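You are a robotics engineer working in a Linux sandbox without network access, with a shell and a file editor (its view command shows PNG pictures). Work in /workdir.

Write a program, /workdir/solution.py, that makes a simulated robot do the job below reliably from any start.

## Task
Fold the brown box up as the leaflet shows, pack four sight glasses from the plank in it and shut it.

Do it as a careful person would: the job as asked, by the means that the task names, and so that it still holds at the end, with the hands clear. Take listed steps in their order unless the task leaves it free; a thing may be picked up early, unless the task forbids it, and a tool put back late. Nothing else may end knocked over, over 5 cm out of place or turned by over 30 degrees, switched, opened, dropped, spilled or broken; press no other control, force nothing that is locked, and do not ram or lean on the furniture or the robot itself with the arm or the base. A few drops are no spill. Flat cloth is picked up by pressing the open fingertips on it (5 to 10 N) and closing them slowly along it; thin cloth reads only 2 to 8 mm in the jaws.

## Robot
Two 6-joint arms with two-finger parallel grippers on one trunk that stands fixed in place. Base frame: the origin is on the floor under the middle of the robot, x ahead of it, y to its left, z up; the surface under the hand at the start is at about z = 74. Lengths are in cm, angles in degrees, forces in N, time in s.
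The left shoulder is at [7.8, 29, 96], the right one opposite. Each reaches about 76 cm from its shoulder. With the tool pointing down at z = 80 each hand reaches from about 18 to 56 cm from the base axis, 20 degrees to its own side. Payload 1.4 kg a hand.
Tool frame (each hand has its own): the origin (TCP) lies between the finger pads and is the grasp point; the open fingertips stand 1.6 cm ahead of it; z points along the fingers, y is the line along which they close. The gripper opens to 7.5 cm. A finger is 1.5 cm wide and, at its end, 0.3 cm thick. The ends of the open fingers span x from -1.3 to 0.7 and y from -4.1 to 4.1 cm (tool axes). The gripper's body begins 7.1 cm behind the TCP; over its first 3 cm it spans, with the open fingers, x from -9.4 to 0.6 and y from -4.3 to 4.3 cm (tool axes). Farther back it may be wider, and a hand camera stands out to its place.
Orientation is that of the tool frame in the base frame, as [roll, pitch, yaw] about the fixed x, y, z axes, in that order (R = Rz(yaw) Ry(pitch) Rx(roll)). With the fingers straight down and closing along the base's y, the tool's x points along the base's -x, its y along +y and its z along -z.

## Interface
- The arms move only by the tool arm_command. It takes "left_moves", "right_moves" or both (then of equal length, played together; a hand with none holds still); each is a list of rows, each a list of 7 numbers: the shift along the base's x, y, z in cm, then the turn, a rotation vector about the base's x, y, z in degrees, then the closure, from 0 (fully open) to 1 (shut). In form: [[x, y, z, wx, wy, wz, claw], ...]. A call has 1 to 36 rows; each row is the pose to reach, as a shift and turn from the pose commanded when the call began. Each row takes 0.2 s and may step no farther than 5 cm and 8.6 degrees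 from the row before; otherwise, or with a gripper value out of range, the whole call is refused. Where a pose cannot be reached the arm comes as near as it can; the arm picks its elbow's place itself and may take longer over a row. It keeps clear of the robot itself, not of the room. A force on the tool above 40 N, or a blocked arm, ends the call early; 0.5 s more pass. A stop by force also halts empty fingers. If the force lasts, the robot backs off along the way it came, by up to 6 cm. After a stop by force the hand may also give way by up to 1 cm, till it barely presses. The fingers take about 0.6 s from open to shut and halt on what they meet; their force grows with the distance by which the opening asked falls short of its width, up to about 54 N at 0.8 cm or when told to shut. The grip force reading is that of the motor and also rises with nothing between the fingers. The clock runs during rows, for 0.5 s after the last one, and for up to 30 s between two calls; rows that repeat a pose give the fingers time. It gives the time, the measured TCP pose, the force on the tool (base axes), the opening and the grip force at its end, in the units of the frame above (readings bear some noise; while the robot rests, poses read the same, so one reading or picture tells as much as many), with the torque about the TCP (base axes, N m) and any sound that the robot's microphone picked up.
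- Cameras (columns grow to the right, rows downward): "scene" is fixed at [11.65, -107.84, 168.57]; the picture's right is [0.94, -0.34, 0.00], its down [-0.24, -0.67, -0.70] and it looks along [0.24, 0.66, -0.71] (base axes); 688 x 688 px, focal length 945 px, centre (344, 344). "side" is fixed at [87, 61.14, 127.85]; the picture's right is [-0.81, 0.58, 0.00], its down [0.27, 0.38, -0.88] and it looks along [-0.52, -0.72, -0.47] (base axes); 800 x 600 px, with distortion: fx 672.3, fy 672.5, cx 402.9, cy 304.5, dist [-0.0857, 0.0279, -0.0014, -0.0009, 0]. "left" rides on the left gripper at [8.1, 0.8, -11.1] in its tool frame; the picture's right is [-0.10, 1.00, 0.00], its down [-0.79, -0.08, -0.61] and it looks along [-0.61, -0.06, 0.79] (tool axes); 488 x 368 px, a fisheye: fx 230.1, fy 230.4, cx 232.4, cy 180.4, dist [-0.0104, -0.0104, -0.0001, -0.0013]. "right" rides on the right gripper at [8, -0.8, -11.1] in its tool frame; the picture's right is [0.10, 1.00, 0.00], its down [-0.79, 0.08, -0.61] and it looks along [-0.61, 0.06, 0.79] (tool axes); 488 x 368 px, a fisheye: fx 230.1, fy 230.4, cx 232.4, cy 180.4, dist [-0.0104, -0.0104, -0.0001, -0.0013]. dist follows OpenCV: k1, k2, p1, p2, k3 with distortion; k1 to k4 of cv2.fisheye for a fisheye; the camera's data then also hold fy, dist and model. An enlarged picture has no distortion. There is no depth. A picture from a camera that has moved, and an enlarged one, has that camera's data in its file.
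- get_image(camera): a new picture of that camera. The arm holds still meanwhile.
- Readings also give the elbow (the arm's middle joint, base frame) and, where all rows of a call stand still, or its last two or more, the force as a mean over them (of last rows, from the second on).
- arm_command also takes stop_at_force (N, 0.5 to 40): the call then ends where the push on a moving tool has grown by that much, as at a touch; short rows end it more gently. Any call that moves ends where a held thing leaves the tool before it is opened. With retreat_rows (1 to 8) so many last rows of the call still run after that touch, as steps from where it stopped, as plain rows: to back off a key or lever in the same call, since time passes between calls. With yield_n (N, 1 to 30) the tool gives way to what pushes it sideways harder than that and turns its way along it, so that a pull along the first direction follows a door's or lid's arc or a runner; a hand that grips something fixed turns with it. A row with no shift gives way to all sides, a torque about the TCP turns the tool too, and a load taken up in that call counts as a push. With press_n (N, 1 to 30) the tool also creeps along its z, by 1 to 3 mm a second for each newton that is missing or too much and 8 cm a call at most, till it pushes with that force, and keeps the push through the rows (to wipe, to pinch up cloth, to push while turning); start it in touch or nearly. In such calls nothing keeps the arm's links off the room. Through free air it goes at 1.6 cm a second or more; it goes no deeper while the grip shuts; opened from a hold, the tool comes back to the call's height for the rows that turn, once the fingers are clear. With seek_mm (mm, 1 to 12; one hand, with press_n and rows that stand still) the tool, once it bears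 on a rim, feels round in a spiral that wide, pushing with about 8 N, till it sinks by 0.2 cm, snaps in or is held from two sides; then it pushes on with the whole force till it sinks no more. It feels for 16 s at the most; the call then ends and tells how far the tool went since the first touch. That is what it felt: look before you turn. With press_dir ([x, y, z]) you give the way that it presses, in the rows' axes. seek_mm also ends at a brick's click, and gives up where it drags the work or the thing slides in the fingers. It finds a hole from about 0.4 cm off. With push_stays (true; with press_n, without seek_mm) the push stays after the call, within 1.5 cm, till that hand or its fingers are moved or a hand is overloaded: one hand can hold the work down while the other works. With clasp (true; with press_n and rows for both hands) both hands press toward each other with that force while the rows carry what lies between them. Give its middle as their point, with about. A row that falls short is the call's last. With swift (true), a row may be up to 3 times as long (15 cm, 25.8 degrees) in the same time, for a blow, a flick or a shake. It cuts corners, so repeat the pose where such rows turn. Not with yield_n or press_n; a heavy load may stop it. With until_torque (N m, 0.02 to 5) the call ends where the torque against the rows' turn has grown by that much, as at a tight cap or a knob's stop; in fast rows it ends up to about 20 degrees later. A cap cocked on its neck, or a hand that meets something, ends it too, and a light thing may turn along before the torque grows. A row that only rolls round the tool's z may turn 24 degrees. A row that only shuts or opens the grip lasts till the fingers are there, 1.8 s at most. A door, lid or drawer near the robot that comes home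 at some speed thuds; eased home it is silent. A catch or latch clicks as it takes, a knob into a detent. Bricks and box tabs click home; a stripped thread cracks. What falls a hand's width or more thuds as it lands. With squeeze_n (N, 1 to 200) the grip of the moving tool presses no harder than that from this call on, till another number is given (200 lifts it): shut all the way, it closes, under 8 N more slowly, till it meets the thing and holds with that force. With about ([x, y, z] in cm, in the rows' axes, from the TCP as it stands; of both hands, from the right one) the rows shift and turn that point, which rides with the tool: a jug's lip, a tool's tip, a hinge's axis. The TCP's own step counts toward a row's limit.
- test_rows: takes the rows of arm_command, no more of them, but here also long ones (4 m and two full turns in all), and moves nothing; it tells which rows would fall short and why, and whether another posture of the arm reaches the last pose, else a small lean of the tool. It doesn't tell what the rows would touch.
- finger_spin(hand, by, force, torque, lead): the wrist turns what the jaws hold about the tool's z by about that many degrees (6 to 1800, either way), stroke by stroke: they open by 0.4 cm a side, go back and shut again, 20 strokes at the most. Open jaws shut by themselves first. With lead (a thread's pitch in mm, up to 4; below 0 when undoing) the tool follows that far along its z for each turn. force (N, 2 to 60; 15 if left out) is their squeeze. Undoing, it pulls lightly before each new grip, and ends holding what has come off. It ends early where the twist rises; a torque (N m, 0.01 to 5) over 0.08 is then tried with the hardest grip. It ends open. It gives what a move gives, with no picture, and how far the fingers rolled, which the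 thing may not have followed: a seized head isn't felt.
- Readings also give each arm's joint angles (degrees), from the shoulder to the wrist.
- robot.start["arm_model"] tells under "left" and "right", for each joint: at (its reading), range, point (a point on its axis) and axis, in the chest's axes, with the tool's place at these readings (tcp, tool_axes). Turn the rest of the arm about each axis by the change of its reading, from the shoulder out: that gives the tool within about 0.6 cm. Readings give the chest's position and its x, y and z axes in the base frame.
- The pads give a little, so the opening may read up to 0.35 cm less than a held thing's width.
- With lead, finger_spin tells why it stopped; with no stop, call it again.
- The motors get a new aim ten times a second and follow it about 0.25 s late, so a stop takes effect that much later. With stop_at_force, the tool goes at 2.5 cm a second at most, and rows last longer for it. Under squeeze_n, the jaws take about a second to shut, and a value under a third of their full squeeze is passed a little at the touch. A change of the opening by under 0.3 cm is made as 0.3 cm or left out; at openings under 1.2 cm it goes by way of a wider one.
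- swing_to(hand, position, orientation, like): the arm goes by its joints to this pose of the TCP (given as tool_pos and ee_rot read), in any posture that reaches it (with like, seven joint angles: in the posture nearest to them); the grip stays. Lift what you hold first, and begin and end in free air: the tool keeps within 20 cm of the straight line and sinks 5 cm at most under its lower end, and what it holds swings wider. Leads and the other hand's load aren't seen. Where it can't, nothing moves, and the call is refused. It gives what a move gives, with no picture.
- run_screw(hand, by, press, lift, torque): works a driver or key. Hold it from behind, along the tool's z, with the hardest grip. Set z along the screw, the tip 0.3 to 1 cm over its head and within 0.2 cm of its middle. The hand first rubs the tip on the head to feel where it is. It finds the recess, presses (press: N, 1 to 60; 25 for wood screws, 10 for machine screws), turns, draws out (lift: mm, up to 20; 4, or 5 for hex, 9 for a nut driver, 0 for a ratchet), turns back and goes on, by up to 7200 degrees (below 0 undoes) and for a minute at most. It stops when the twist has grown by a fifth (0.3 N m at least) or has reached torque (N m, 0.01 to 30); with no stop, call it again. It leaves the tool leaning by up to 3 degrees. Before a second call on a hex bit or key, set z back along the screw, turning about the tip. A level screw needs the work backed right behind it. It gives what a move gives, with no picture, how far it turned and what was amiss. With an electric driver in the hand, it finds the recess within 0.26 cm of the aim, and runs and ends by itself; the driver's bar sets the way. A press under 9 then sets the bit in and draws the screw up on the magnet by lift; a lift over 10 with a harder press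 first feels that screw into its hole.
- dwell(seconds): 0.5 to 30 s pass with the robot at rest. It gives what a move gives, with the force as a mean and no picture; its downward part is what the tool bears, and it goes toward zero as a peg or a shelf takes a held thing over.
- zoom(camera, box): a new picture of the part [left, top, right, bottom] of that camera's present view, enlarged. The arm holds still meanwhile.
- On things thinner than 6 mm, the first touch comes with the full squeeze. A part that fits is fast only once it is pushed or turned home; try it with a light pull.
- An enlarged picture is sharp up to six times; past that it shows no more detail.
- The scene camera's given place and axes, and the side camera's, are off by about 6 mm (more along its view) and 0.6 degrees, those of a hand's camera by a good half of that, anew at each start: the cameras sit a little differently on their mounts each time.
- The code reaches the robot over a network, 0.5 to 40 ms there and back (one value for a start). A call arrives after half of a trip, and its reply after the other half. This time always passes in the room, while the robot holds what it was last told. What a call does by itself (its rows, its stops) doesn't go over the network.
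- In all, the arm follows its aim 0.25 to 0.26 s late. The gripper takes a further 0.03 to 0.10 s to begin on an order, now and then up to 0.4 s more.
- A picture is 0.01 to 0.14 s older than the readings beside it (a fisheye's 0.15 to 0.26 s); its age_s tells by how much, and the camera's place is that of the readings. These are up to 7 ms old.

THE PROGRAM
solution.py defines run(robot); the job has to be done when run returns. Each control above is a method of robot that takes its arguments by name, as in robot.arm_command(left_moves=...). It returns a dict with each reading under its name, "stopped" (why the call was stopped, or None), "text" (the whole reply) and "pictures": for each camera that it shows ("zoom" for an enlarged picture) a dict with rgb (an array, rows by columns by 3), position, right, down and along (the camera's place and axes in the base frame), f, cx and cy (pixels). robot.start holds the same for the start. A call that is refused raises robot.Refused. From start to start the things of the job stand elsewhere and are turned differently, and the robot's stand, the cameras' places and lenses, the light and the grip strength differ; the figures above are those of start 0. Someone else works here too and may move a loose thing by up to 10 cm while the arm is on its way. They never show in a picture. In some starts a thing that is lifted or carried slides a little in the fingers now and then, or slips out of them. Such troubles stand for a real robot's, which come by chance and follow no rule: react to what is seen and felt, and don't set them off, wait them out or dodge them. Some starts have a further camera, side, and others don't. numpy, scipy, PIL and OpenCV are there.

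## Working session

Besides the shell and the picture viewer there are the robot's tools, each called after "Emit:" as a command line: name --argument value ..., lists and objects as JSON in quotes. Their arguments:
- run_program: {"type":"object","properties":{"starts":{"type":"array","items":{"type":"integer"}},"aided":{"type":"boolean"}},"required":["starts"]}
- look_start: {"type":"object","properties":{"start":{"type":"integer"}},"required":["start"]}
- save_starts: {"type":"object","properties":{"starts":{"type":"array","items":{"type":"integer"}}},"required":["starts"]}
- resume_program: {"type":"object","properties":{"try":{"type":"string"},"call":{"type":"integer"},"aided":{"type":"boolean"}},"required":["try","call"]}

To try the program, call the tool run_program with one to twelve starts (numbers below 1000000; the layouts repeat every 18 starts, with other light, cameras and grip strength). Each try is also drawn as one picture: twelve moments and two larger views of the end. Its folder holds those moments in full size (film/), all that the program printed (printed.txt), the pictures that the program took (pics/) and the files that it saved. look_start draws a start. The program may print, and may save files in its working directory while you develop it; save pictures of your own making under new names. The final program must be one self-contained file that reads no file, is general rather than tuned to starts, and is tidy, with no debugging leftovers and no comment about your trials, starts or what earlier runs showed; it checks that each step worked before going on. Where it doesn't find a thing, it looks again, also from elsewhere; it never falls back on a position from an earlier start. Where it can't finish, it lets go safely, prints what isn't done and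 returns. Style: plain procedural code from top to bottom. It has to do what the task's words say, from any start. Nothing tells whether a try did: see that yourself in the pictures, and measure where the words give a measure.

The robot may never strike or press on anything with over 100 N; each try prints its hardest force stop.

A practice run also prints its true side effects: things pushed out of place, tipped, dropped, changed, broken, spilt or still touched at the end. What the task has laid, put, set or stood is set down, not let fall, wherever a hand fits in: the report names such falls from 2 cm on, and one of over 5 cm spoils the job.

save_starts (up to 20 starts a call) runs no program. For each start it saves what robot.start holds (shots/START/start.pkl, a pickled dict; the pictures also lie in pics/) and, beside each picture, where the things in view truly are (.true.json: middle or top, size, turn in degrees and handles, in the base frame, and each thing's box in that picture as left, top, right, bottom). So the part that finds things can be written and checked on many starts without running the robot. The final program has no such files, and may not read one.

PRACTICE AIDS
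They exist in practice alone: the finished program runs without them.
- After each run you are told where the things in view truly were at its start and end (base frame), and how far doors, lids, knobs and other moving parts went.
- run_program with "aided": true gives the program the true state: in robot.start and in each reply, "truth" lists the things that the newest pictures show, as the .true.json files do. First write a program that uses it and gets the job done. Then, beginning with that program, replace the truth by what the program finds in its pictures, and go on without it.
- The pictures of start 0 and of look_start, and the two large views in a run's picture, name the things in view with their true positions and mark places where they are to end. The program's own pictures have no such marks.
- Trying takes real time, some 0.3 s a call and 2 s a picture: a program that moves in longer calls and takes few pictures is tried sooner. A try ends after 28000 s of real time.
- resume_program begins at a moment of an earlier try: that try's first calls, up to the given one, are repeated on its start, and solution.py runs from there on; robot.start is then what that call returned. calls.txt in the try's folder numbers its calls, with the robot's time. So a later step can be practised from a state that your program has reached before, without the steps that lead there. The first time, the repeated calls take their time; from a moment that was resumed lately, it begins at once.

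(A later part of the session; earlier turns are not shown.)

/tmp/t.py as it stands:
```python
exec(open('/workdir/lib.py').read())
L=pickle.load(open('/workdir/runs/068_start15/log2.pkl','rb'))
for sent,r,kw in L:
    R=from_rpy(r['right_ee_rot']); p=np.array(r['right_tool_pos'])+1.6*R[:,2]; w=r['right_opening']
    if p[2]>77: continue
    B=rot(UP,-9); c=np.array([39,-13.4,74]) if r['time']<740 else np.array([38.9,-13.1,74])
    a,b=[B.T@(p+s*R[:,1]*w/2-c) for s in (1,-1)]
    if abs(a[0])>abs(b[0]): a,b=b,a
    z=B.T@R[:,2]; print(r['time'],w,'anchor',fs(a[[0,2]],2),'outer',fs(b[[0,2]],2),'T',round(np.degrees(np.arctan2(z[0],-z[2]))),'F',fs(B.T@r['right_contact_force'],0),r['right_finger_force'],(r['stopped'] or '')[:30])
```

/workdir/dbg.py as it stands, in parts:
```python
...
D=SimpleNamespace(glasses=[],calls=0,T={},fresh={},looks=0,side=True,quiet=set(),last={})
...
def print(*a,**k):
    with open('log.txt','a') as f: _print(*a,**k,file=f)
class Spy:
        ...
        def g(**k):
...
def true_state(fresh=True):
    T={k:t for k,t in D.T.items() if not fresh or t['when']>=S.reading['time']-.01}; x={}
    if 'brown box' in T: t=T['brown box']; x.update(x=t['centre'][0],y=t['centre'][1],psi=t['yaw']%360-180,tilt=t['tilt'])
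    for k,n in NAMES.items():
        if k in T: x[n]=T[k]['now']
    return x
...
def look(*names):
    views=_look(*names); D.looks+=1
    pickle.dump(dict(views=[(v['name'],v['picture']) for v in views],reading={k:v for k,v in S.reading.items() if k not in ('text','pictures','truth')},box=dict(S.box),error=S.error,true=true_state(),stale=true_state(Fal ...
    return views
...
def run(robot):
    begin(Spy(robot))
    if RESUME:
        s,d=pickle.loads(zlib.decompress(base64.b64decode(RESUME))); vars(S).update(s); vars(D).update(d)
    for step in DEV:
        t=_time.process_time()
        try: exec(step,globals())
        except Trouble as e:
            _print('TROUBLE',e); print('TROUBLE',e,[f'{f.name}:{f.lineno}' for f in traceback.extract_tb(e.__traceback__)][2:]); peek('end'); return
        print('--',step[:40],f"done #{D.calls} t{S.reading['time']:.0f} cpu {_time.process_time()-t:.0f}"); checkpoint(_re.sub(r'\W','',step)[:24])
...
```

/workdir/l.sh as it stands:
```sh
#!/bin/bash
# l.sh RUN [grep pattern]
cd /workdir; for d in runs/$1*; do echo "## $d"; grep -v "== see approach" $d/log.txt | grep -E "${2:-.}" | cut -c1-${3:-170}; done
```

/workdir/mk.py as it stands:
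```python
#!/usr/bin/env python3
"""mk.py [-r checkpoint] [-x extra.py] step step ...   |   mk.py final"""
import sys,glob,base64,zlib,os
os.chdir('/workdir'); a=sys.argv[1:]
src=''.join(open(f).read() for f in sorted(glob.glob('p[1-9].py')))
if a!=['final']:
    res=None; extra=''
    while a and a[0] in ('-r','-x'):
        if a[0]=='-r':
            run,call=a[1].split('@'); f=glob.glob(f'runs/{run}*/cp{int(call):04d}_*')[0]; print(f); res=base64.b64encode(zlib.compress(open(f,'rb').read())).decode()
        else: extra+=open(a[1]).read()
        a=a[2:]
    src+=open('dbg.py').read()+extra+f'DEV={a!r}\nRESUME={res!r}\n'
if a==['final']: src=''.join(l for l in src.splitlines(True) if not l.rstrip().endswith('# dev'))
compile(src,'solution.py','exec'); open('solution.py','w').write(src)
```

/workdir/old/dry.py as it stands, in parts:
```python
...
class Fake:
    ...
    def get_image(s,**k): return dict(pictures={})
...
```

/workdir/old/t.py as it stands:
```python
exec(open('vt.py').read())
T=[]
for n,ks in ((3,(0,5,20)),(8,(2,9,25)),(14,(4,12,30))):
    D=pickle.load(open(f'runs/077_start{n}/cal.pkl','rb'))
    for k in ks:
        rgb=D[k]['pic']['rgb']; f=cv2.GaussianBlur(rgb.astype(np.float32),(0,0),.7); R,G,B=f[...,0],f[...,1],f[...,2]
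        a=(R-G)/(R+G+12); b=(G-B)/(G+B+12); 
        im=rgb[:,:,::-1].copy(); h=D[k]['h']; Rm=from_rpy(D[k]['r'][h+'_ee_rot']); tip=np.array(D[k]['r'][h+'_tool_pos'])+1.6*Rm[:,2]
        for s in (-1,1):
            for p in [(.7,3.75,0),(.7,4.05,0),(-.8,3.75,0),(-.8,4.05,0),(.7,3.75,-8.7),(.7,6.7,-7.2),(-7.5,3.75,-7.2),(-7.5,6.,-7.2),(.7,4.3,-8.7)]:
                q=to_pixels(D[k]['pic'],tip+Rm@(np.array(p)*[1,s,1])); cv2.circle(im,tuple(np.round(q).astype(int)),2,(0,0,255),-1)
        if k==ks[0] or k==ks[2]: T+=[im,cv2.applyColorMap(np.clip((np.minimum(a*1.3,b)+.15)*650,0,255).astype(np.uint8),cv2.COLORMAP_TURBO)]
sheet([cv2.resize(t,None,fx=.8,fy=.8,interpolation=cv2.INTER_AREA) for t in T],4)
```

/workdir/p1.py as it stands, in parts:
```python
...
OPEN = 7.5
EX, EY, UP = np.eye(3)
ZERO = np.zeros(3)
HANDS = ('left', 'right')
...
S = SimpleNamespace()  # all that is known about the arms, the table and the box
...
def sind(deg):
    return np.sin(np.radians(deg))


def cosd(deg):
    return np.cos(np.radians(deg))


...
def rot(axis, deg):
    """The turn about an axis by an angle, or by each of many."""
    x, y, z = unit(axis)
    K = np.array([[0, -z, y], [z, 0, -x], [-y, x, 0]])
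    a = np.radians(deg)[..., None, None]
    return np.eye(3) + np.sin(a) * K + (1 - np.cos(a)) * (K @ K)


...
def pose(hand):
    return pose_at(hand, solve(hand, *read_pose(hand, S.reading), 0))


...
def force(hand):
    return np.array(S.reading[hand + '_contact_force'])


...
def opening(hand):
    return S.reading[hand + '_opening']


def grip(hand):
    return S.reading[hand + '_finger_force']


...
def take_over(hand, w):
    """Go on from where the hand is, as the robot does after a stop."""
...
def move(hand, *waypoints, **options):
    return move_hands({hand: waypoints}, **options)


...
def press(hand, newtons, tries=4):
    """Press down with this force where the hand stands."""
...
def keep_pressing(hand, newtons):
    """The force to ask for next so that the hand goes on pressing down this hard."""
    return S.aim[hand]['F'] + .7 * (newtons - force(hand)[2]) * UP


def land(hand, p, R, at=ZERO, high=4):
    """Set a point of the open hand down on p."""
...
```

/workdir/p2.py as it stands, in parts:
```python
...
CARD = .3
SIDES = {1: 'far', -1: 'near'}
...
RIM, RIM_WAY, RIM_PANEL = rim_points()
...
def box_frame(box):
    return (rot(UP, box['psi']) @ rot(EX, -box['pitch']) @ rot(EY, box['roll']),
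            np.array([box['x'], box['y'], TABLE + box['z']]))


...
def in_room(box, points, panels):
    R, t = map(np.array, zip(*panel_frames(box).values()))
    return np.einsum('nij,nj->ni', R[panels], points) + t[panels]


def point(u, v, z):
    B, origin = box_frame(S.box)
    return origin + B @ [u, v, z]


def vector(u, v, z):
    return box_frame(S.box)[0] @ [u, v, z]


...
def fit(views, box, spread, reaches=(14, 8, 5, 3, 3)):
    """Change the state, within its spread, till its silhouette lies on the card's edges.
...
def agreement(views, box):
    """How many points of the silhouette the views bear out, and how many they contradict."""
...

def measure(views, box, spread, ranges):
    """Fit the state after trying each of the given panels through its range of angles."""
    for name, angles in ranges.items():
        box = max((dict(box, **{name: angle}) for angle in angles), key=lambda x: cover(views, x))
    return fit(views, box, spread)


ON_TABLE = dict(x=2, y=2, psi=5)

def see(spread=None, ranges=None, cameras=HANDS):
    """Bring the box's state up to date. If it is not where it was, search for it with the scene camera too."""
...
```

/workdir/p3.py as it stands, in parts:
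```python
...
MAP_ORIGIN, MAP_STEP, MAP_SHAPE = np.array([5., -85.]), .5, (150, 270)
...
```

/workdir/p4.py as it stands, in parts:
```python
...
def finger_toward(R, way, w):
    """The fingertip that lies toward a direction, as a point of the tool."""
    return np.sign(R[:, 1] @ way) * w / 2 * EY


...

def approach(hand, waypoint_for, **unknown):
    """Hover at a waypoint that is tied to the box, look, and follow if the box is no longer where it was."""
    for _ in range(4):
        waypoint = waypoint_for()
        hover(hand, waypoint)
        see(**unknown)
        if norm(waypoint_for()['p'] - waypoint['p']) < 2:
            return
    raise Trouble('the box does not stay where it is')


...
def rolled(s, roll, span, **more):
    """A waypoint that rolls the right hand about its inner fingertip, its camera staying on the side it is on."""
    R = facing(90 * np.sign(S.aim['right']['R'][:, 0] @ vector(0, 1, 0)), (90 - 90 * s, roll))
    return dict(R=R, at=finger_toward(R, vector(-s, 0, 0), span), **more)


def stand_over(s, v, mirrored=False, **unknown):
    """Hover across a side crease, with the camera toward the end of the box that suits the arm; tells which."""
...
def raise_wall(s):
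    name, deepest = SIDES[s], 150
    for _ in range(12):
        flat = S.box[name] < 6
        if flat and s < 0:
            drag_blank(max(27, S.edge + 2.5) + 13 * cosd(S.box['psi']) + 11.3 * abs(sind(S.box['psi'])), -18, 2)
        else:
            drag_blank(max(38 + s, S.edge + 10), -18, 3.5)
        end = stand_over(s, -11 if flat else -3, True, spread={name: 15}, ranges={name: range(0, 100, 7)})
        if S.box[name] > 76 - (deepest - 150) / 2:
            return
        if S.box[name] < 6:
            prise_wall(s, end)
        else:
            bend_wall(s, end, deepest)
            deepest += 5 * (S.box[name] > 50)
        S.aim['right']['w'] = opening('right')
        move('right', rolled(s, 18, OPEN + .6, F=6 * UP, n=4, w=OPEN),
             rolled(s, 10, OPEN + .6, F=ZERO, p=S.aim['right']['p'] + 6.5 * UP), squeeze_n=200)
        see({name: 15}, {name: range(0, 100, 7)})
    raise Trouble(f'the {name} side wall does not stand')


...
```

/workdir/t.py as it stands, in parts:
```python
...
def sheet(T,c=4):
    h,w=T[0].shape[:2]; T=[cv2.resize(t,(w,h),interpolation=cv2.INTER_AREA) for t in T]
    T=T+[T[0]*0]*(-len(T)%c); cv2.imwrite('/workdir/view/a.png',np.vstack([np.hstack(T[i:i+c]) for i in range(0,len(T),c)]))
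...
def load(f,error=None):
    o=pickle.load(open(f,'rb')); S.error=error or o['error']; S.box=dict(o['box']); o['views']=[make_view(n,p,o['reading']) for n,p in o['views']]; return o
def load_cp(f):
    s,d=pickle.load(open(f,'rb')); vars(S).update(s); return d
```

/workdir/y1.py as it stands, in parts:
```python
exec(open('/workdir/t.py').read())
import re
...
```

```bash
cd /workdir; python3 - <<'E'
s=open('mk.py').read()
s=s.replace("""run,call=a[1].split('@'); f=glob.glob(f'runs/{run}*/cp{int(call):04d}_*')[0]; print(f); res=base64.b64encode(zlib.compress(open(f,'rb').read())).decode()""",
"""run,call=a[1].split('@'); call=int(call); f=max(g for g in glob.glob(f'runs/{run}/cp*') if int(g.split('/cp')[1][:4])<=call); s,d=pickle.load(open(f,'rb'))
            if int(f.split('/cp')[1][:4])<call:
                o=pickle.load(open(f'runs/{run}/look{call:04d}.pkl','rb')); s['box']=o['box']; s.update(o.get('state',{'retake':1})); d.update(calls=call,T=o['T'])
            print(f); res=base64.b64encode(zlib.compress(pickle.dumps((s,d)))).decode()""").replace('import sys,','import pickle,sys,')
open('mk.py','w').write(s)
s=open('dbg.py').read()
s=s.replace("vars(S).update(s); vars(D).update(d)","vars(S).update(s); vars(D).update(d)\n        if s.get('retake'): [take_over(h,opening(h)) for h in HANDS]; del S.retake")
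s=s.replace("box=dict(S.box),error=S.error,","box=dict(S.box),state={k:v for k,v in vars(S).items() if k not in ('robot','reading','clear','box')},error=S.error,")
open('dbg.py','w').write(s)

s=open('p2.py').read()
old=s[s.index('def measure('):s.index('ON_TABLE = ')]
new='''def measure(views, box, spread, guesses):
    """Fit the state, starting from each of the guessed angles of some panels; gives what `fit` does for the best."""
    for name, angles in guesses.items():
        fits = [fit(views, dict(box, **{name: angle}), spread)[0] for angle in angles]
        box = max(fits, key=lambda x: np.dot(agreement(views, x), (1, -2)))
    return fit(views, box, spread)


'''
s=s.replace(old,new).replace('ranges','guesses')
open('p2.py','w').write(s)
s=open('p4.py').read()
s=s.replace("spread={name: 15}, ranges={name: range(0, 100, 7)})","**unknown)").replace("see({name: 15}, {name: range(0, 100, 7)})","see(**unknown)")
s=s.replace("    name, deepest = SIDES[s], 150\n","    name, deepest = SIDES[s], 150\n    unknown = dict(spread={name: 15, name + ' back ear': 4}, guesses={name: (8, 30, 55, 80)})\n")
open('p4.py','w').write(s)
E
cat > e1.py <<'E'
def tell(s,tag):
    h='right'; B,o=box_frame(S.box); p,R=pose(h); tip=B.T@(p+R@finger_toward(R,vector(-s,0,0),opening(h)+.2)-o); z=B.T@R[:,2]; F=B.T@force(h)
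    S.robot.get_image(camera='side' if D.side else 'scene'); x=true_state(False)
    print(f"   {tag} roll {np.degrees(np.arcsin(s*z[0])):.0f} tip {s*tip[0]:.2f} {tip[2]:.2f} F {s*F[0]:.0f} {F[2]:.0f} w {opening(h)} g {grip(h)} wall {x[SIDES[s]]:.0f} box {x['x']}")
def stroke(s,sq=5,push=4,rolls=(9,18,27,36),slack=.6,over=8,deepest=150,newtons=21):
    name=SIDES[s]; unknown = dict(spread={name: 15, name + ' back ear': 4}, guesses={name: (8, 30, 55, 80)})
    end = stand_over(s, -3, True, **unknown)
    hand, angle = 'right', S.box[name]
    gap = min(4.5, 6.5 - 4.23 * cosd(angle))
    way = rolled(s, 0, OPEN + .6)
    land(hand, point(s * (7.95 - gap), 2 * end, CARD), way['R'], way['at'])
    press(hand, newtons)
    while S.aim[hand]['w'] > gap + .6 and grip(hand) < 4:
        w = S.aim[hand]['w'] - .35
        move(hand, rolled(s, 0, w + .6, w=w, F=keep_pressing(hand, newtons)),squeeze_n=200)
    tell(s,f'angle {angle:.0f} gap {gap:.1f} sq {sq} push {push}')
    S.aim[hand]['F']=S.aim[hand]['F']+vector(s*push,0,0)
    for roll in rolls:
        S.aim[hand]['w']=w=opening(hand)-slack
        if not move(hand, rolled(s, roll, opening(hand) + .3, F=keep_pressing(hand, newtons),w=w), turn=5, squeeze_n=sq): break
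        tell(s,'')
    least=(gap - .4) * sind(deepest) / sind(deepest - roll - 2)
    while over and opening(hand)>least+.2:
        before=opening(hand); w=max(least,before-.5)
        if not move(hand, rolled(s, roll, w + .6, F=keep_pressing(hand, newtons), w=w, n=2), squeeze_n=over): break
        tell(s,'over')
        if opening(hand)>before-.15: break
    S.aim['right']['w'] = opening('right')
    move('right', rolled(s, 18, OPEN + .6, F=6 * UP, n=4, w=OPEN), rolled(s, 10, OPEN + .6, F=ZERO, p=S.aim['right']['p'] + 6.5 * UP), squeeze_n=200)
    see(**unknown)
E
./mk.py -r 090_start0@303 -x e1.py "stroke(1)" "stroke(1)" "stroke(1)"
```

```text
runs/090_start0/cp0042_calibrate.pkl
```

Emit:
resume_program --try "090_start0" --call 303 --aided true

```text
start 0: the program ran to its end; ended at 429 s after 124 calls; force stops 0; side effects: none; picture: runs/091_start0/film.png
truly, at the start (base frame, cm): brown box middle [38.5, -18.0, 74.1], turned 163.0 degrees; sight glass middle [34.0, 21.6, 75.8], turned 170.0 degrees; brown box inside top [38.5, -18.2, 74.3], turned 163.0 degrees; sight glass middle [34.0, 13.6, 75.8], turned 130.0 degrees; sight glass middle [33.9, 29.6, 75.8], turned -150.0 degrees; sight glass middle [34.0, 5.6, 75.8], turned 90.0 degrees; brown box right side middle [28.7, -14.9, 74.1], turned to 0.0 degrees (shut 90.0, open 0.0); brown box right front ear middle [32.0, -4.4, 74.1], turned to -0.0 degrees (shut 90.0, open 0.0); plank middle [34.0, 17.6, 74.4], turned 0.0 degrees; brown box front wall middle [41.8, -7.7, 74.1], turned to -0.0 degrees (shut 90.0, open 0.0); brown box wall top middle [42.5, -5.3, 74.1], turned to -0.0 degrees (shut 90.0, open 0.0); brown box inner wall middle [43.3, -3.0, 74.1], turned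 to 0.0 degrees (shut 90.0, open 0.0); brown box right back ear middle [25.5, -25.2, 74.1], turned to 0.0 degrees (shut 90.0, open 0.0); brown box back wall middle [35.3, -28.3, 74.1], turned to -0.0 degrees (shut 90.0, open 0.0); brown box left side middle [48.4, -21.1, 74.1], turned to 0.0 degrees (shut 90.0, open 0.0); brown box left front ear middle [51.7, -10.6, 74.1], turned to -0.0 degrees (shut 90.0, open 0.0)
truly, at the end (base frame, cm): brown box middle [30.1, -19.7, 74.1], turned 176.0 degrees; sight glass middle [34.0, 21.6, 75.8], turned 170.0 degrees; brown box inside top [30.1, -19.8, 74.3], turned 176.0 degrees; sight glass middle [34.0, 13.6, 75.8], turned 130.0 degrees; sight glass middle [33.9, 29.6, 75.8], turned -150.0 degrees; sight glass middle [34.0, 5.6, 75.8], turned 90.0 degrees; brown box left side middle [40.1, -20.4, 75.3], turned to 31.6 degrees (shut 90.0, open 0.0); brown box left back ear middle [39.2, -31.1, 75.5], turned to 6.2 degrees (shut 90.0, open 0.0); brown box left front ear middle [40.8, -9.3, 75.3], turned to 0.7 degrees (shut 90.0, open 0.0); brown box back wall middle [29.3, -30.5, 74.2], turned to 0.1 degrees (shut 90.0, open 0.0); brown box front wall middle [30.9, -8.8, 74.2], turned to 1.0 degrees (shut 90.0, open 0.0); brown box wall top middle [31.0, -6.4, 74.2], turned to -0.1 degrees (shut 90.0, open 0.0); brown box right side middle [21.5, -19.0, 76.3], turned to 78.3 degrees (shut 90.0, open 0.0); brown box left lid wing middle [37.9, -41.7, 74.2], turned to 0.3 degrees (shut 90.0, open 0.0); brown box inner wall middle [31.2, -3.9, 74.3], turned to -0.1 degrees (shut 90.0, open 0.0); brown box right back ear middle [21.0, -29.8, 76.3], turned to 4.6 degrees (shut 90.0, open 0.0)
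truly, parts that move: brown box right side turns from 90 (shut) to 0 (open) degrees: 0 at the start, 0 to 136 on the way, 78.3 at the end; brown box right front ear turns from 90 (shut) to 0 (open) degrees: -0 at the start, -3.4 to -0 on the way, -1 at the end; brown box front wall turns from 90 (shut) to 0 (open) degrees: -0 at the start, -0 to 1.2 on the way, 1 at the end; brown box wall top turns from 90 (shut) to 0 (open) degrees: -0 at the start, -0.1 to -0 on the way, -0.1 at the end; brown box inner wall turns from 90 (shut) to 0 (open) degrees: 0 at the start, -0.1 to 0 on the way, -0.1 at the end; brown box right back ear turns from 90 (shut) to 0 (open) degrees: 0 at the start, -2.9 to 37.8 on the way, 4.6 at the end; brown box back wall turns from 90 (shut) to 0 (open) degrees: -0 at the start, -3.3 to 6.3 on the way, 0.1 at the end; brown box left side turns from 90 (shut) to 0 (open) degrees: 0 at the start, 0 to 64.3 on the way, 31.6 at the end
```

```bash
cd /workdir; ./l.sh 091
```

```text
## runs/091_start0
   angle 13 gap 2.4 sq 5 push 4 roll 1 tip 5.81 0.14 F -2 22 w 6.31 g 11.1 wall 14 box 38.1
    roll 9 tip 5.73 0.15 F 4 18 w 5.98 g 4.1 wall 27 box 38.0
    roll 19 tip 5.90 0.15 F 3 16 w 5.32 g 4.0 wall 32 box 37.6
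    roll 27 tip 5.40 -0.03 F 6 15 w 4.95 g 4.3 wall 40 box 37.0
    roll 36 tip 5.39 -0.11 F 8 17 w 4.53 g 3.0 wall 48 box 36.6
   STOP 334 stopped in row 2 (right hand): the held thing left the tool; stroke:1703
   over roll 36 tip 5.27 -0.27 F 10 18 w 3.76 g 0.1 wall 21 box 36.0
   over roll 35 tip 5.16 -0.38 F 11 20 w 3.3 g 0.0 wall 21 box 35.9
   over roll 35 tip 5.01 -0.41 F 11 18 w 2.82 g 0.1 wall 21 box 35.8
   over roll 35 tip 4.85 -0.49 F 10 20 w 2.33 g 0.0 wall 21 box 35.7
   over roll 34 tip 4.79 -0.60 F 6 22 w 1.87 g 0.0 wall 21 box 35.7
   over roll 34 tip 4.79 -0.60 F 9 20 w 1.39 g 0.0 wall 21 box 35.7
   over roll 34 tip 4.82 -0.56 F 8 20 w 0.92 g 0.1 wall 21 box 35.6
== see stroke:1708 #352 t370 box 35.6 -19.8 -7 (e 0.11 0.75 0.2) F 21(20) N 78(84)
-- stroke(1) done #352 t370 cpu 3
   angle 21 gap 2.5 sq 5 push 4 roll 0 tip 5.29 0.15 F 2 22 w 6.67 g 11.6 wall 22 box 35.6
    roll 9 tip 5.38 0.17 F 4 18 w 5.9 g 1.5 wall 36 box 35.4
    roll 17 tip 5.03 0.06 F 4 15 w 5.24 g 0.2 wall 45 box 34.5
    roll 26 tip 5.01 -0.06 F 4 19 w 4.66 g 0.9 wall 53 box 34.1
    roll 35 tip 5.00 -0.06 F 9 15 w 4.03 g 6.7 wall 56 box 33.2
   over roll 35 tip 4.74 -0.17 F 10 19 w 4.03 g 6.7 wall 56 box 33.0
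== see stroke:1708 #388 t399 box 33.0 -19.7 -5 (e -0.11 0.87 0.4) F 27(16) N 78(84)
-- stroke(1) done #388 t399 cpu 2
   angle 22 gap 2.6 sq 5 push 4 roll 0 tip 5.67 0.13 F 2 23 w 6.27 g 8.7 wall 28 box 33.0
    roll 8 tip 5.36 0.05 F 4 22 w 5.83 g 6.6 wall 42 box 33.0
    roll 17 tip 5.42 0.05 F 4 16 w 5.32 g 3.3 wall 56 box 32.8
    roll 26 tip 5.30 -0.02 F 6 17 w 4.55 g 2.7 wall 64 box 32.0
    roll 34 tip 5.13 -0.06 F 8 15 w 3.83 g 3.6 wall 64 box 30.7
   over roll 34 tip 4.68 -0.23 F 10 19 w 3.63 g 10.6 wall 62 box 30.2
   over roll 34 tip 4.57 -0.31 F 8 18 w 3.63 g 11.0 wall 62 box 30.1
== see stroke:1708 #427 t429 box 30.1 -19.7 -4 (e 0.09 0.91 0.3) F 32(30) N 78(84)
-- stroke(1) done #427 t429 cpu 2
```

```bash
cd /workdir; python3 - <<'E'
s=open('e1.py').read()
a=s.index("    S.aim[hand]['F']=S.aim[hand]['F']+vector"); b=s.index("    S.aim['right']['w'] = opening('right')")
s=s[:a]+'''    want=vector(s*push,0,newtons); extra=(S.aim[hand]['F']-newtons*UP)[2]
    def axial():
        nonlocal extra
        a=-S.aim[hand]['R'][:,2]; extra+=.9*(want-force(hand))@a+ff
        return extra
    w0=opening(hand); h=4.23*sind(angle)
    for roll in rolls:
        w=w0-gap*(1-cosd(roll))-4.23*cosd(angle)+np.sqrt(max(0,4.23**2-(h+gap*sind(roll))**2))-slack*roll/36-.15
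        way=rolled(s, roll, w + .4,w=w)
        if not move(hand, dict(way,F=want-axial()*way['R'][:,2]), turn=5, squeeze_n=sq): break
        tell(s,f'{w:.2f} x {extra:.0f}')
    least=(gap - .4) * sind(deepest) / sind(deepest - roll - 2); ff=0
    while over and opening(hand)>least+.2:
        before=opening(hand); w=max(least,before-.5)
        way=rolled(s, roll, w + .4, w=w, n=2)
        if not move(hand, dict(way,F=want-axial()*way['R'][:,2]), squeeze_n=over): break
        tell(s,f'over x {extra:.0f}')
        if opening(hand)>before-.15: break
'''+s[b:]
s=s.replace("newtons=21)","newtons=26,ff=2)")
open('e1.py','w').write(s)
E
./mk.py -r 090_start0@303 -x e1.py "stroke(1,sq=8,push=2,slack=.4,over=0)" "stroke(1,sq=8,push=2,slack=.4,over=12)"
```

```text
runs/090_start0/cp0042_calibrate.pkl
```

Emit:
resume_program --try "090_start0" --call 303 --aided true

```text
start 0: the program ran to its end; ended at 397 s after 83 calls; force stops 2, the hardest at 40 N; side effects: none; picture: runs/092_start0/film.png
truly, at the start (base frame, cm): brown box middle [38.5, -18.0, 74.1], turned 163.0 degrees; sight glass middle [34.0, 21.6, 75.8], turned 170.0 degrees; brown box inside top [38.5, -18.2, 74.3], turned 163.0 degrees; sight glass middle [34.0, 13.6, 75.8], turned 130.0 degrees; sight glass middle [33.9, 29.6, 75.8], turned -150.0 degrees; sight glass middle [34.0, 5.6, 75.8], turned 90.0 degrees; brown box right side middle [28.7, -14.9, 74.1], turned to 0.0 degrees (shut 90.0, open 0.0); brown box right front ear middle [32.0, -4.4, 74.1], turned to -0.0 degrees (shut 90.0, open 0.0); plank middle [34.0, 17.6, 74.4], turned 0.0 degrees; brown box front wall middle [41.8, -7.7, 74.1], turned to -0.0 degrees (shut 90.0, open 0.0); brown box wall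 top middle [42.5, -5.3, 74.1], turned to -0.0 degrees (shut 90.0, open 0.0); brown box inner wall middle [43.3, -3.0, 74.1], turned to 0.0 degrees (shut 90.0, open 0.0); brown box right back ear middle [25.5, -25.2, 74.1], turned to 0.0 degrees (shut 90.0, open 0.0); brown box back wall middle [35.3, -28.3, 74.1], turned to -0.0 degrees (shut 90.0, open 0.0); brown box left side middle [48.4, -21.1, 74.1], turned to 0.0 degrees (shut 90.0, open 0.0); brown box left front ear middle [51.7, -10.6, 74.1], turned to -0.0 degrees (shut 90.0, open 0.0)
truly, at the end (base frame, cm): brown box middle [37.1, -19.8, 74.1], turned 172.0 degrees; sight glass middle [34.0, 21.6, 75.8], turned 170.0 degrees; brown box inside top [37.1, -20.0, 74.3], turned 172.0 degrees; sight glass middle [34.0, 13.6, 75.8], turned 130.0 degrees; sight glass middle [33.9, 29.6, 75.8], turned -150.0 degrees; sight glass middle [34.0, 5.6, 75.8], turned 90.0 degrees; brown box left side middle [47.2, -21.2, 74.9], turned to 21.3 degrees (shut 90.0, open 0.0); brown box left back ear middle [45.6, -31.9, 75.2], turned to 6.2 degrees (shut 90.0, open 0.0); brown box left front ear middle [48.7, -10.3, 75.0], turned to 0.8 degrees (shut 90.0, open 0.0); brown box back wall middle [35.7, -30.6, 74.2], turned to 0.2 degrees (shut 90.0, open 0.0); brown box front wall middle [38.6, -9.1, 74.2], turned to 0.4 degrees (shut 90.0, open 0.0); brown box right side middle [28.6, -18.7, 76.3], turned to 78.4 degrees (shut 90.0, open 0.0); brown box wall top middle [38.9, -6.6, 74.2], turned to -0.1 degrees (shut 90.0, open 0.0); brown box right back ear middle [27.3, -29.4, 76.3], turned to 4.5 degrees (shut 90.0, open 0.0); brown box left lid wing middle [43.5, -42.3, 74.2], turned to 0.3 degrees (shut 90.0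, open 0.0); brown box inner wall middle [39.3, -4.2, 74.2], turned to -0.0 degrees (shut 90.0, open 0.0)
truly, parts that move: brown box right side turns from 90 (shut) to 0 (open) degrees: 0 at the start, 0 to 78.5 on the way, 78.4 at the end; brown box right front ear turns from 90 (shut) to 0 (open) degrees: -0 at the start, -0 to -0 on the way, -0 at the end; brown box front wall turns from 90 (shut) to 0 (open) degrees: -0 at the start, -0 to 0.4 on the way, 0.4 at the end; brown box wall top turns from 90 (shut) to 0 (open) degrees: -0 at the start, -0.1 to -0 on the way, -0.1 at the end; brown box inner wall turns from 90 (shut) to 0 (open) degrees: 0 at the start, 0 to 0 on the way, -0 at the end; brown box right back ear turns from 90 (shut) to 0 (open) degrees: 0 at the start, 0 to 4.5 on the way, 4.5 at the end; brown box back wall turns from 90 (shut) to 0 (open) degrees: -0 at the start, -0 to 0.3 on the way, 0.2 at the end; brown box left side turns from 90 (shut) to 0 (open) degrees: 0 at the start, 0 to 38.4 on the way, 21.3 at the end
```

```bash
cd /workdir; ./l.sh 092
```

```text
## runs/092_start0
   angle 12 gap 2.4 sq 8 push 2 roll 1 tip 5.85 0.08 F -2 26 w 6.27 g 10.5 wall 12 box 38.1
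   5.90 x 3 roll 10 tip 5.74 0.06 F -1 26 w 6.14 g 4.5 wall 26 box 38.1
   5.58 x 5 roll 19 tip 5.87 -0.03 F 0 24 w 5.63 g 9.3 wall 38 box 38.0
   STOP 331 stopped in row 2 (right hand): the force on the tool passed  stroke:1704
== see stroke:1715 #335 t360 box 37.7 -19.9 -8 (e 0.11 0.55 -0.1) F 20(14)
-- stroke(1,sq=8,push=2,slack=.4,over=0) done #335 t360 cpu 2
   angle 19 gap 2.5 sq 8 push 2 roll 0 tip 5.64 0.10 F -2 24 w 6.34 g 12.2 wall 21 box 37.7
   5.90 x 6 roll 9 tip 5.59 -0.02 F 0 27 w 5.92 g 7.8 wall 36 box 37.7
   STOP 360 stopped in row 2 (right hand): the force on the tool passed  stroke:1704
   over x 26 roll 18 tip 5.79 -0.45 F -4 32 w 5.04 g 0.2 wall 21 box 37.0
   over x 19 roll 17 tip 5.82 -0.38 F -3 28 w 4.66 g 0.0 wall 21 box 37.0
   over x 17 roll 17 tip 5.77 -0.38 F -2 27 w 4.31 g 0.0 wall 21 box 37.0
   over x 15 roll 17 tip 5.78 -0.31 F -1 27 w 3.94 g 0.0 wall 21 box 37.1
   over x 13 roll 17 tip 5.77 -0.35 F -1 26 w 3.56 g 0.0 wall 21 box 37.1
   over x 12 roll 17 tip 5.82 -0.28 F -1 25 w 3.19 g 0.0 wall 21 box 37.1
   over x 12 roll 17 tip 5.75 -0.38 F -0 28 w 2.84 g 0.1 wall 21 box 37.1
   over x 10 roll 17 tip 5.78 -0.27 F -2 26 w 2.46 g 0.1 wall 21 box 37.1
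   over x 9 roll 17 tip 5.81 -0.23 F -0 26 w 2.09 g 0.0 wall 21 box 37.1
   over x 9 roll 17 tip 5.78 -0.33 F -1 26 w 1.72 g 0.0 wall 21 box 37.1
   over x 8 roll 17 tip 5.87 -0.23 F 0 26 w 1.34 g 0.0 wall 21 box 37.1
== see stroke:1715 #386 t397 box 37.1 -19.8 -8 (e 0.16 0.66 0.3) N 78(84)
-- stroke(1,sq=8,push=2,slack=.4,over=12) done #386 t397 cpu 2
```

```bash
cd /workdir; sed -i 's/extra+=.9\*/extra+=.6*/; s/-slack\*roll\/36-.15/-slack*roll\/30/; s/turn=5, squeeze_n=sq): break/turn=2.6, squeeze_n=sq): over=0; break/; s/newtons=26,ff=2/newtons=22,ff=1/; s/rolls=(9,18,27,36)/rolls=(7.5,15,22.5,30)/' e1.py
./mk.py -r 090_start0@303 -x e1.py "stroke(1,sq=10,push=4,slack=.3,over=0)" "stroke(1,sq=10,push=4,slack=.3,over=12)"  "stroke(1,sq=10,push=4,slack=.3,over=12)"
```

```text
runs/090_start0/cp0042_calibrate.pkl
```

Emit:
resume_program --try "090_start0" --call 303 --aided true

```text
start 0: the program ran to its end; ended at 426 s after 119 calls; force stops 0; side effects: none; picture: runs/093_start0/film.png
truly, at the start (base frame, cm): brown box middle [38.5, -18.0, 74.1], turned 163.0 degrees; sight glass middle [34.0, 21.6, 75.8], turned 170.0 degrees; brown box inside top [38.5, -18.2, 74.3], turned 163.0 degrees; sight glass middle [34.0, 13.6, 75.8], turned 130.0 degrees; sight glass middle [33.9, 29.6, 75.8], turned -150.0 degrees; sight glass middle [34.0, 5.6, 75.8], turned 90.0 degrees; brown box right side middle [28.7, -14.9, 74.1], turned to 0.0 degrees (shut 90.0, open 0.0); brown box right front ear middle [32.0, -4.4, 74.1], turned to -0.0 degrees (shut 90.0, open 0.0); plank middle [34.0, 17.6, 74.4], turned 0.0 degrees; brown box front wall middle [41.8, -7.7, 74.1], turned to -0.0 degrees (shut 90.0, open 0.0); brown box wall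 top middle [42.5, -5.3, 74.1], turned to -0.0 degrees (shut 90.0, open 0.0); brown box inner wall middle [43.3, -3.0, 74.1], turned to 0.0 degrees (shut 90.0, open 0.0); brown box right back ear middle [25.5, -25.2, 74.1], turned to 0.0 degrees (shut 90.0, open 0.0); brown box back wall middle [35.3, -28.3, 74.1], turned to -0.0 degrees (shut 90.0, open 0.0); brown box left side middle [48.4, -21.1, 74.1], turned to 0.0 degrees (shut 90.0, open 0.0); brown box left front ear middle [51.7, -10.6, 74.1], turned to -0.0 degrees (shut 90.0, open 0.0)
truly, at the end (base frame, cm): brown box middle [34.0, -19.6, 74.1], turned 175.0 degrees; sight glass middle [34.0, 21.6, 75.8], turned 170.0 degrees; brown box inside top [33.9, -19.8, 74.3], turned 175.0 degrees; sight glass middle [34.0, 13.6, 75.8], turned 130.0 degrees; sight glass middle [33.9, 29.6, 75.8], turned -150.0 degrees; sight glass middle [34.0, 5.6, 75.8], turned 90.0 degrees; brown box left side middle [44.0, -20.5, 75.2], turned to 29.0 degrees (shut 90.0, open 0.0); brown box left back ear middle [42.8, -31.2, 75.4], turned to 6.2 degrees (shut 90.0, open 0.0); brown box left front ear middle [45.0, -9.6, 75.2], turned to 0.8 degrees (shut 90.0, open 0.0); brown box back wall middle [32.9, -30.4, 74.2], turned to 0.2 degrees (shut 90.0, open 0.0); brown box front wall middle [35.0, -8.8, 74.2], turned to 0.5 degrees (shut 90.0, open 0.0); brown box right side middle [25.4, -18.8, 76.3], turned to 78.3 degrees (shut 90.0, open 0.0); brown box wall top middle [35.2, -6.3, 74.2], turned to -0.1 degrees (shut 90.0, open 0.0); brown box left lid wing middle [41.2, -41.8, 74.2], turned to 0.3 degrees (shut 90.0, open 0.0); brown box right back ear middle [24.6, -29.5, 76.3], turned to 4.5 degrees (shut 90.0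, open 0.0); brown box inner wall middle [35.5, -3.9, 74.2], turned to -0.0 degrees (shut 90.0, open 0.0)
truly, parts that move: brown box right side turns from 90 (shut) to 0 (open) degrees: 0 at the start, 0 to 78.5 on the way, 78.3 at the end; brown box right front ear turns from 90 (shut) to 0 (open) degrees: -0 at the start, -0 to -0 on the way, -0 at the end; brown box front wall turns from 90 (shut) to 0 (open) degrees: -0 at the start, -0 to 0.5 on the way, 0.5 at the end; brown box wall top turns from 90 (shut) to 0 (open) degrees: -0 at the start, -0.1 to -0 on the way, -0.1 at the end; brown box inner wall turns from 90 (shut) to 0 (open) degrees: 0 at the start, 0 to 0 on the way, -0 at the end; brown box right back ear turns from 90 (shut) to 0 (open) degrees: 0 at the start, 0 to 4.5 on the way, 4.5 at the end; brown box back wall turns from 90 (shut) to 0 (open) degrees: -0 at the start, -0 to 0.3 on the way, 0.2 at the end; brown box left side turns from 90 (shut) to 0 (open) degrees: 0 at the start, 0 to 66.4 on the way, 29 at the end
```

```bash
cd /workdir; ./l.sh 093
```

```text
## runs/093_start0
   angle 12 gap 2.4 sq 10 push 4 roll 0 tip 5.69 0.14 F 2 23 w 6.38 g 15.1 wall 13 box 38.1
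   6.21 x -1 roll 8 tip 5.48 0.08 F 2 21 w 6.27 g 9.6 wall 25 box 38.1
   5.97 x 1 roll 15 tip 5.35 0.04 F 3 21 w 6.07 g 10.6 wall 37 box 38.1
   5.68 x 2 roll 22 tip 5.34 -0.06 F 2 21 w 5.81 g 7.3 wall 48 box 38.1
   5.32 x 4 roll 30 tip 5.49 -0.06 F 5 16 w 5.32 g 0.2 wall 53 box 37.7
== see stroke:1715 #337 t361 box 37.7 -19.9 -8 (e 0.13 0.62 -0.2) F 23(17) N 78(84)
-- stroke(1,sq=10,push=4,slack=.3,over=0) done #337 t361 cpu 2
   angle 20 gap 2.5 sq 10 push 4 roll 1 tip 5.53 0.14 F -1 23 w 6.38 g 13.5 wall 24 box 37.8
   6.15 x 3 roll 7 tip 5.40 0.12 F 1 23 w 6.23 g 5.0 wall 36 box 37.8
   5.84 x 3 roll 15 tip 5.22 0.02 F 2 21 w 5.92 g 0.1 wall 48 box 37.8
   5.46 x 5 roll 22 tip 5.30 -0.01 F 3 18 w 5.61 g 0.0 wall 55 box 37.7
   5.02 x 8 roll 30 tip 5.52 -0.00 F 6 12 w 4.93 g 2.3 wall 58 box 37.2
   over x 13 roll 31 tip 5.70 -0.04 F 5 15 w 4.4 g 1.8 wall 50 box 36.4
   over x 17 roll 32 tip 6.15 0.11 F 3 15 w 3.89 g 2.8 wall 46 box 36.0
   over x 20 roll 32 tip 5.89 -0.05 F 3 18 w 3.87 g 14.6 wall 46 box 36.0
== see stroke:1715 #378 t393 box 35.9 -19.7 -7 (e 0.08 0.80 0.3) F 26(17) N 78(84)
-- stroke(1,sq=10,push=4,slack=.3,over=12) done #378 t393 cpu 2
   angle 21 gap 2.5 sq 10 push 4 roll 1 tip 5.53 0.14 F 2 24 w 6.31 g 9.3 wall 27 box 36.0
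   6.07 x -7 roll 7 tip 5.08 0.05 F 3 21 w 6.12 g 0.1 wall 39 box 36.0
   5.76 x -5 roll 15 tip 5.10 0.02 F 4 19 w 5.81 g 0.0 wall 51 box 35.9
   5.37 x -3 roll 22 tip 5.20 -0.03 F 3 21 w 5.46 g 0.0 wall 61 box 35.9
   4.91 x -1 roll 31 tip 5.25 -0.04 F 7 14 w 5.02 g 0.0 wall 66 box 35.5
   over x 3 roll 31 tip 5.52 -0.03 F 3 14 w 4.51 g 2.7 wall 59 box 34.9
   over x 8 roll 31 tip 5.53 -0.09 F 3 18 w 4.05 g 1.0 wall 50 box 34.0
   over x 9 roll 31 tip 5.67 -0.05 F 4 18 w 3.85 g 15.2 wall 49 box 34.0
   over x 12 roll 32 tip 5.67 -0.05 F 4 17 w 3.85 g 15.1 wall 49 box 34.0
== see stroke:1715 #422 t426 box 34.0 -19.6 -5 (e -0.15 0.78 -0.4) F 29(15) N 78(84) Fbe 6(13)
-- stroke(1,sq=10,push=4,slack=.3,over=12) done #422 t426 cpu 3
```

```bash
cd /workdir; python3 - <<'E'
s=open('e1.py').read()
a=s.index("    least=(gap - .4)"); b=s.index("    S.aim['right']['w'] = opening('right')")
s=s[:a]+'''    least=(gap - .4) * sind(deepest) / sind(deepest - roll - 2); ff=0
    for i in range(14 if over else 0):
        if opening(hand)<least+.2: break
        before=opening(hand); w=max(least,before-.45)
        way=rolled(s, roll, w + .4, w=w, n=2); F=want-axial()*way['R'][:,2]
        spins=(amp,-amp,0) if i<6 else (0,)
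        if not move(hand, *(dict(way,R=way['R']@rot(UP,a),F=F) for a in spins), squeeze_n=over,turn=7): break
        tell(s,f'over x {extra:.0f}')
        if opening(hand)>before-.1: break
'''+s[b:]
s=s.replace("ff=1)","ff=1,amp=10)").replace("rolls=(7.5,15,22.5,30)","rolls=(7.5,15,22.5)")
open('e1.py','w').write(s)
E
./mk.py -r 090_start0@303 -x e1.py "stroke(1,sq=8,push=4,slack=.1,over=6)" "stroke(1,sq=8,push=4,slack=.1,over=6)"
```

```text
runs/090_start0/cp0042_calibrate.pkl
```

Emit:
resume_program --try "090_start0" --call 303 --aided true

```text
start 0: the program ran to its end; ended at 426 s after 116 calls; force stops 0; side effects: none; picture: runs/094_start0/film.png
truly, at the start (base frame, cm): brown box middle [38.5, -18.0, 74.1], turned 163.0 degrees; sight glass middle [34.0, 21.6, 75.8], turned 170.0 degrees; brown box inside top [38.5, -18.2, 74.3], turned 163.0 degrees; sight glass middle [34.0, 13.6, 75.8], turned 130.0 degrees; sight glass middle [33.9, 29.6, 75.8], turned -150.0 degrees; sight glass middle [34.0, 5.6, 75.8], turned 90.0 degrees; brown box right side middle [28.7, -14.9, 74.1], turned to 0.0 degrees (shut 90.0, open 0.0); brown box right front ear middle [32.0, -4.4, 74.1], turned to -0.0 degrees (shut 90.0, open 0.0); plank middle [34.0, 17.6, 74.4], turned 0.0 degrees; brown box front wall middle [41.8, -7.7, 74.1], turned to -0.0 degrees (shut 90.0, open 0.0); brown box wall top middle [42.5, -5.3, 74.1], turned to -0.0 degrees (shut 90.0, open 0.0); brown box inner wall middle [43.3, -3.0, 74.1], turned to 0.0 degrees (shut 90.0, open 0.0); brown box right back ear middle [25.5, -25.2, 74.1], turned to 0.0 degrees (shut 90.0, open 0.0); brown box back wall middle [35.3, -28.3, 74.1], turned to -0.0 degrees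 (shut 90.0, open 0.0); brown box left side middle [48.4, -21.1, 74.1], turned to 0.0 degrees (shut 90.0, open 0.0); brown box left front ear middle [51.7, -10.6, 74.1], turned to -0.0 degrees (shut 90.0, open 0.0)
truly, at the end (base frame, cm): brown box middle [37.2, -19.8, 74.1], turned 172.0 degrees; sight glass middle [34.0, 21.6, 75.8], turned 170.0 degrees; brown box inside top [37.2, -19.9, 74.3], turned 172.0 degrees; sight glass middle [34.0, 13.6, 75.8], turned 130.0 degrees; sight glass middle [33.9, 29.6, 75.8], turned -150.0 degrees; sight glass middle [34.0, 5.6, 75.8], turned 90.0 degrees; brown box left side middle [47.3, -21.2, 75.0], turned to 22.3 degrees (shut 90.0, open 0.0); brown box left back ear middle [45.7, -31.8, 75.2], turned to 6.2 degrees (shut 90.0, open 0.0); brown box left front ear middle [48.8, -10.2, 75.0], turned to 0.8 degrees (shut 90.0, open 0.0); brown box back wall middle [35.7, -30.5, 74.2], turned to 0.0 degrees (shut 90.0, open 0.0); brown box front wall middle [38.7, -9.0, 74.2], turned to 0.6 degrees (shut 90.0, open 0.0); brown box right side middle [28.7, -18.6, 76.3], turned to 78.4 degrees (shut 90.0, open 0.0); brown box wall top middle [39.1, -6.6, 74.2], turned to -0.1 degrees (shut 90.0, open 0.0); brown box right back ear middle [27.4, -29.2, 76.3], turned to 4.5 degrees (shut 90.0, open 0.0); brown box left lid wing middle [43.5, -42.3, 74.2], turned to 0.3 degrees (shut 90.0, open 0.0); brown box inner wall middle [39.4, -4.1, 74.2], turned to -0.0 degrees (shut 90.0, open 0.0)
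truly, parts that move: brown box right side turns from 90 (shut) to 0 (open) degrees: 0 at the start, 0 to 78.5 on the way, 78.4 at the end; brown box right front ear turns from 90 (shut) to 0 (open) degrees: -0 at the start, -0 to -0 on the way, -0 at the end; brown box front wall turns from 90 (shut) to 0 (open) degrees: -0 at the start, -0 to 0.7 on the way, 0.6 at the end; brown box wall top turns from 90 (shut) to 0 (open) degrees: -0 at the start, -0.1 to -0 on the way, -0.1 at the end; brown box inner wall turns from 90 (shut) to 0 (open) degrees: 0 at the start, 0 to 0 on the way, -0 at the end; brown box right back ear turns from 90 (shut) to 0 (open) degrees: 0 at the start, 0 to 4.5 on the way, 4.5 at the end; brown box back wall turns from 90 (shut) to 0 (open) degrees: -0 at the start, -0 to 0.3 on the way, 0 at the end; brown box left side turns from 90 (shut) to 0 (open) degrees: 0 at the start, 0 to 48.3 on the way, 22.3 at the end
```

```bash
cd /workdir; ./l.sh 094
```

```text
## runs/094_start0
   angle 12 gap 2.4 sq 8 push 4 roll 1 tip 5.78 0.15 F 2 21 w 6.34 g 12.1 wall 12 box 38.1
   6.22 x 4 roll 8 tip 5.53 0.00 F 3 22 w 6.23 g 6.5 wall 24 box 38.1
   6.03 x 4 roll 15 tip 5.38 0.02 F 1 22 w 6.14 g 1.6 wall 34 box 38.1
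   5.78 x 5 roll 23 tip 5.47 -0.01 F 2 18 w 5.83 g 0.5 wall 43 box 38.1
   over x 7 roll 24 tip 5.95 0.06 F 4 13 w 5.35 g 0.1 wall 18 box 38.0
   over x 12 roll 24 tip 6.01 0.07 F 2 18 w 4.95 g 0.1 wall 18 box 38.0
   over x 13 roll 25 tip 5.98 0.05 F 5 14 w 4.55 g 0.0 wall 18 box 38.0
   over x 18 roll 24 tip 5.96 0.01 F -0 19 w 4.18 g 0.0 wall 18 box 38.0
   over x 18 roll 25 tip 6.09 0.07 F 1 16 w 3.78 g 0.1 wall 18 box 38.0
   over x 21 roll 25 tip 6.05 0.02 F 1 18 w 3.41 g 0.1 wall 18 box 38.0
   over x 22 roll 24 tip 5.93 -0.07 F 1 19 w 3.01 g 0.1 wall 18 box 38.0
   over x 23 roll 24 tip 5.89 -0.08 F 0 21 w 2.64 g 0.0 wall 18 box 38.0
   over x 23 roll 24 tip 5.88 -0.11 F 0 21 w 2.24 g 0.1 wall 18 box 38.1
   over x 23 roll 24 tip 5.91 -0.08 F 1 20 w 1.87 g 0.2 wall 18 box 38.1
   over x 23 roll 24 tip 5.91 -0.11 F 1 21 w 1.47 g 0.0 wall 18 box 38.1
   over x 23 roll 24 tip 5.90 -0.11 F 2 19 w 1.1 g 0.0 wall 18 box 38.1
== see stroke:1717 #361 t379 box 38.0 -19.9 -8 (e 0.16 0.53 -0.4) F 18(18)
-- stroke(1,sq=8,push=4,slack=.1,over=6) done #361 t379 cpu 3
   angle 18 gap 2.5 sq 8 push 4 roll 0 tip 5.81 0.18 F -2 20 w 6.34 g 12.7 wall 18 box 38.0
   6.18 x 8 roll 8 tip 5.67 0.09 F 2 23 w 6.18 g 5.0 wall 31 box 38.0
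   5.94 x 8 roll 15 tip 5.68 0.07 F 2 21 w 5.81 g 3.0 wall 42 box 38.0
   5.64 x 10 roll 22 tip 5.52 -0.02 F 1 23 w 5.74 g 0.0 wall 48 box 38.0
   over x 9 roll 24 tip 6.21 0.18 F 4 10 w 5.17 g 3.4 wall 41 box 37.6
   over x 15 roll 24 tip 6.37 0.10 F 2 17 w 4.66 g 0.0 wall 22 box 37.2
   over x 17 roll 24 tip 6.31 0.12 F 2 14 w 4.29 g 0.1 wall 22 box 37.2
   over x 22 roll 25 tip 6.33 0.09 F 1 17 w 3.89 g 0.0 wall 22 box 37.2
   over x 24 roll 24 tip 6.28 0.05 F 3 16 w 3.52 g 0.0 wall 22 box 37.2
   over x 27 roll 25 tip 6.38 0.04 F 0 20 w 3.12 g 0.1 wall 22 box 37.2
   over x 27 roll 24 tip 6.23 -0.06 F 1 20 w 2.75 g 0.0 wall 22 box 37.2
   over x 28 roll 24 tip 6.25 -0.04 F 1 19 w 2.35 g 0.0 wall 22 box 37.2
   over x 29 roll 24 tip 6.23 -0.06 F 2 18 w 1.98 g 0.1 wall 22 box 37.3
   over x 30 roll 24 tip 6.16 -0.13 F 2 20 w 1.58 g 0.0 wall 22 box 37.3
   over x 30 roll 24 tip 6.18 -0.11 F 0 21 w 1.21 g 0.0 wall 22 box 37.3
== see stroke:1717 #419 t425 box 37.2 -19.8 -8 (e 0.15 0.70 0.1) F 22(16) N 78(84)
-- stroke(1,sq=8,push=4,slack=.1,over=6) done #419 t425 cpu 2
```

```bash
cd /workdir
cat > y2.py <<'E'
exec(open('/workdir/t.py').read())
T=[]
for f in sys.argv[1:]:
    load_cp(f); im=cv2.cvtColor(np.uint8(np.clip(S.clear*25,0,255)),cv2.COLOR_GRAY2BGR); im[S.clear==0]=(0,0,200); im=cv2.resize(im,None,fx=2,fy=2,interpolation=0)
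    for p in in_room(S.box,RIM,RIM_PANEL): cv2.circle(im,tuple(np.int32((p[1::-1]-MAP_ORIGIN[::-1])*4)),1,(0,160,0),-1)
    im=np.ascontiguousarray(im[::-1,::-1]); cv2.putText(im,f[5:16]+f' {S.edge}',(5,15),0,.5,(255,255,0),1); T.append(im)
sheet(T,2)
E
python3 y2.py runs/090_start*/cp0042*
```

```text
(no output)
```

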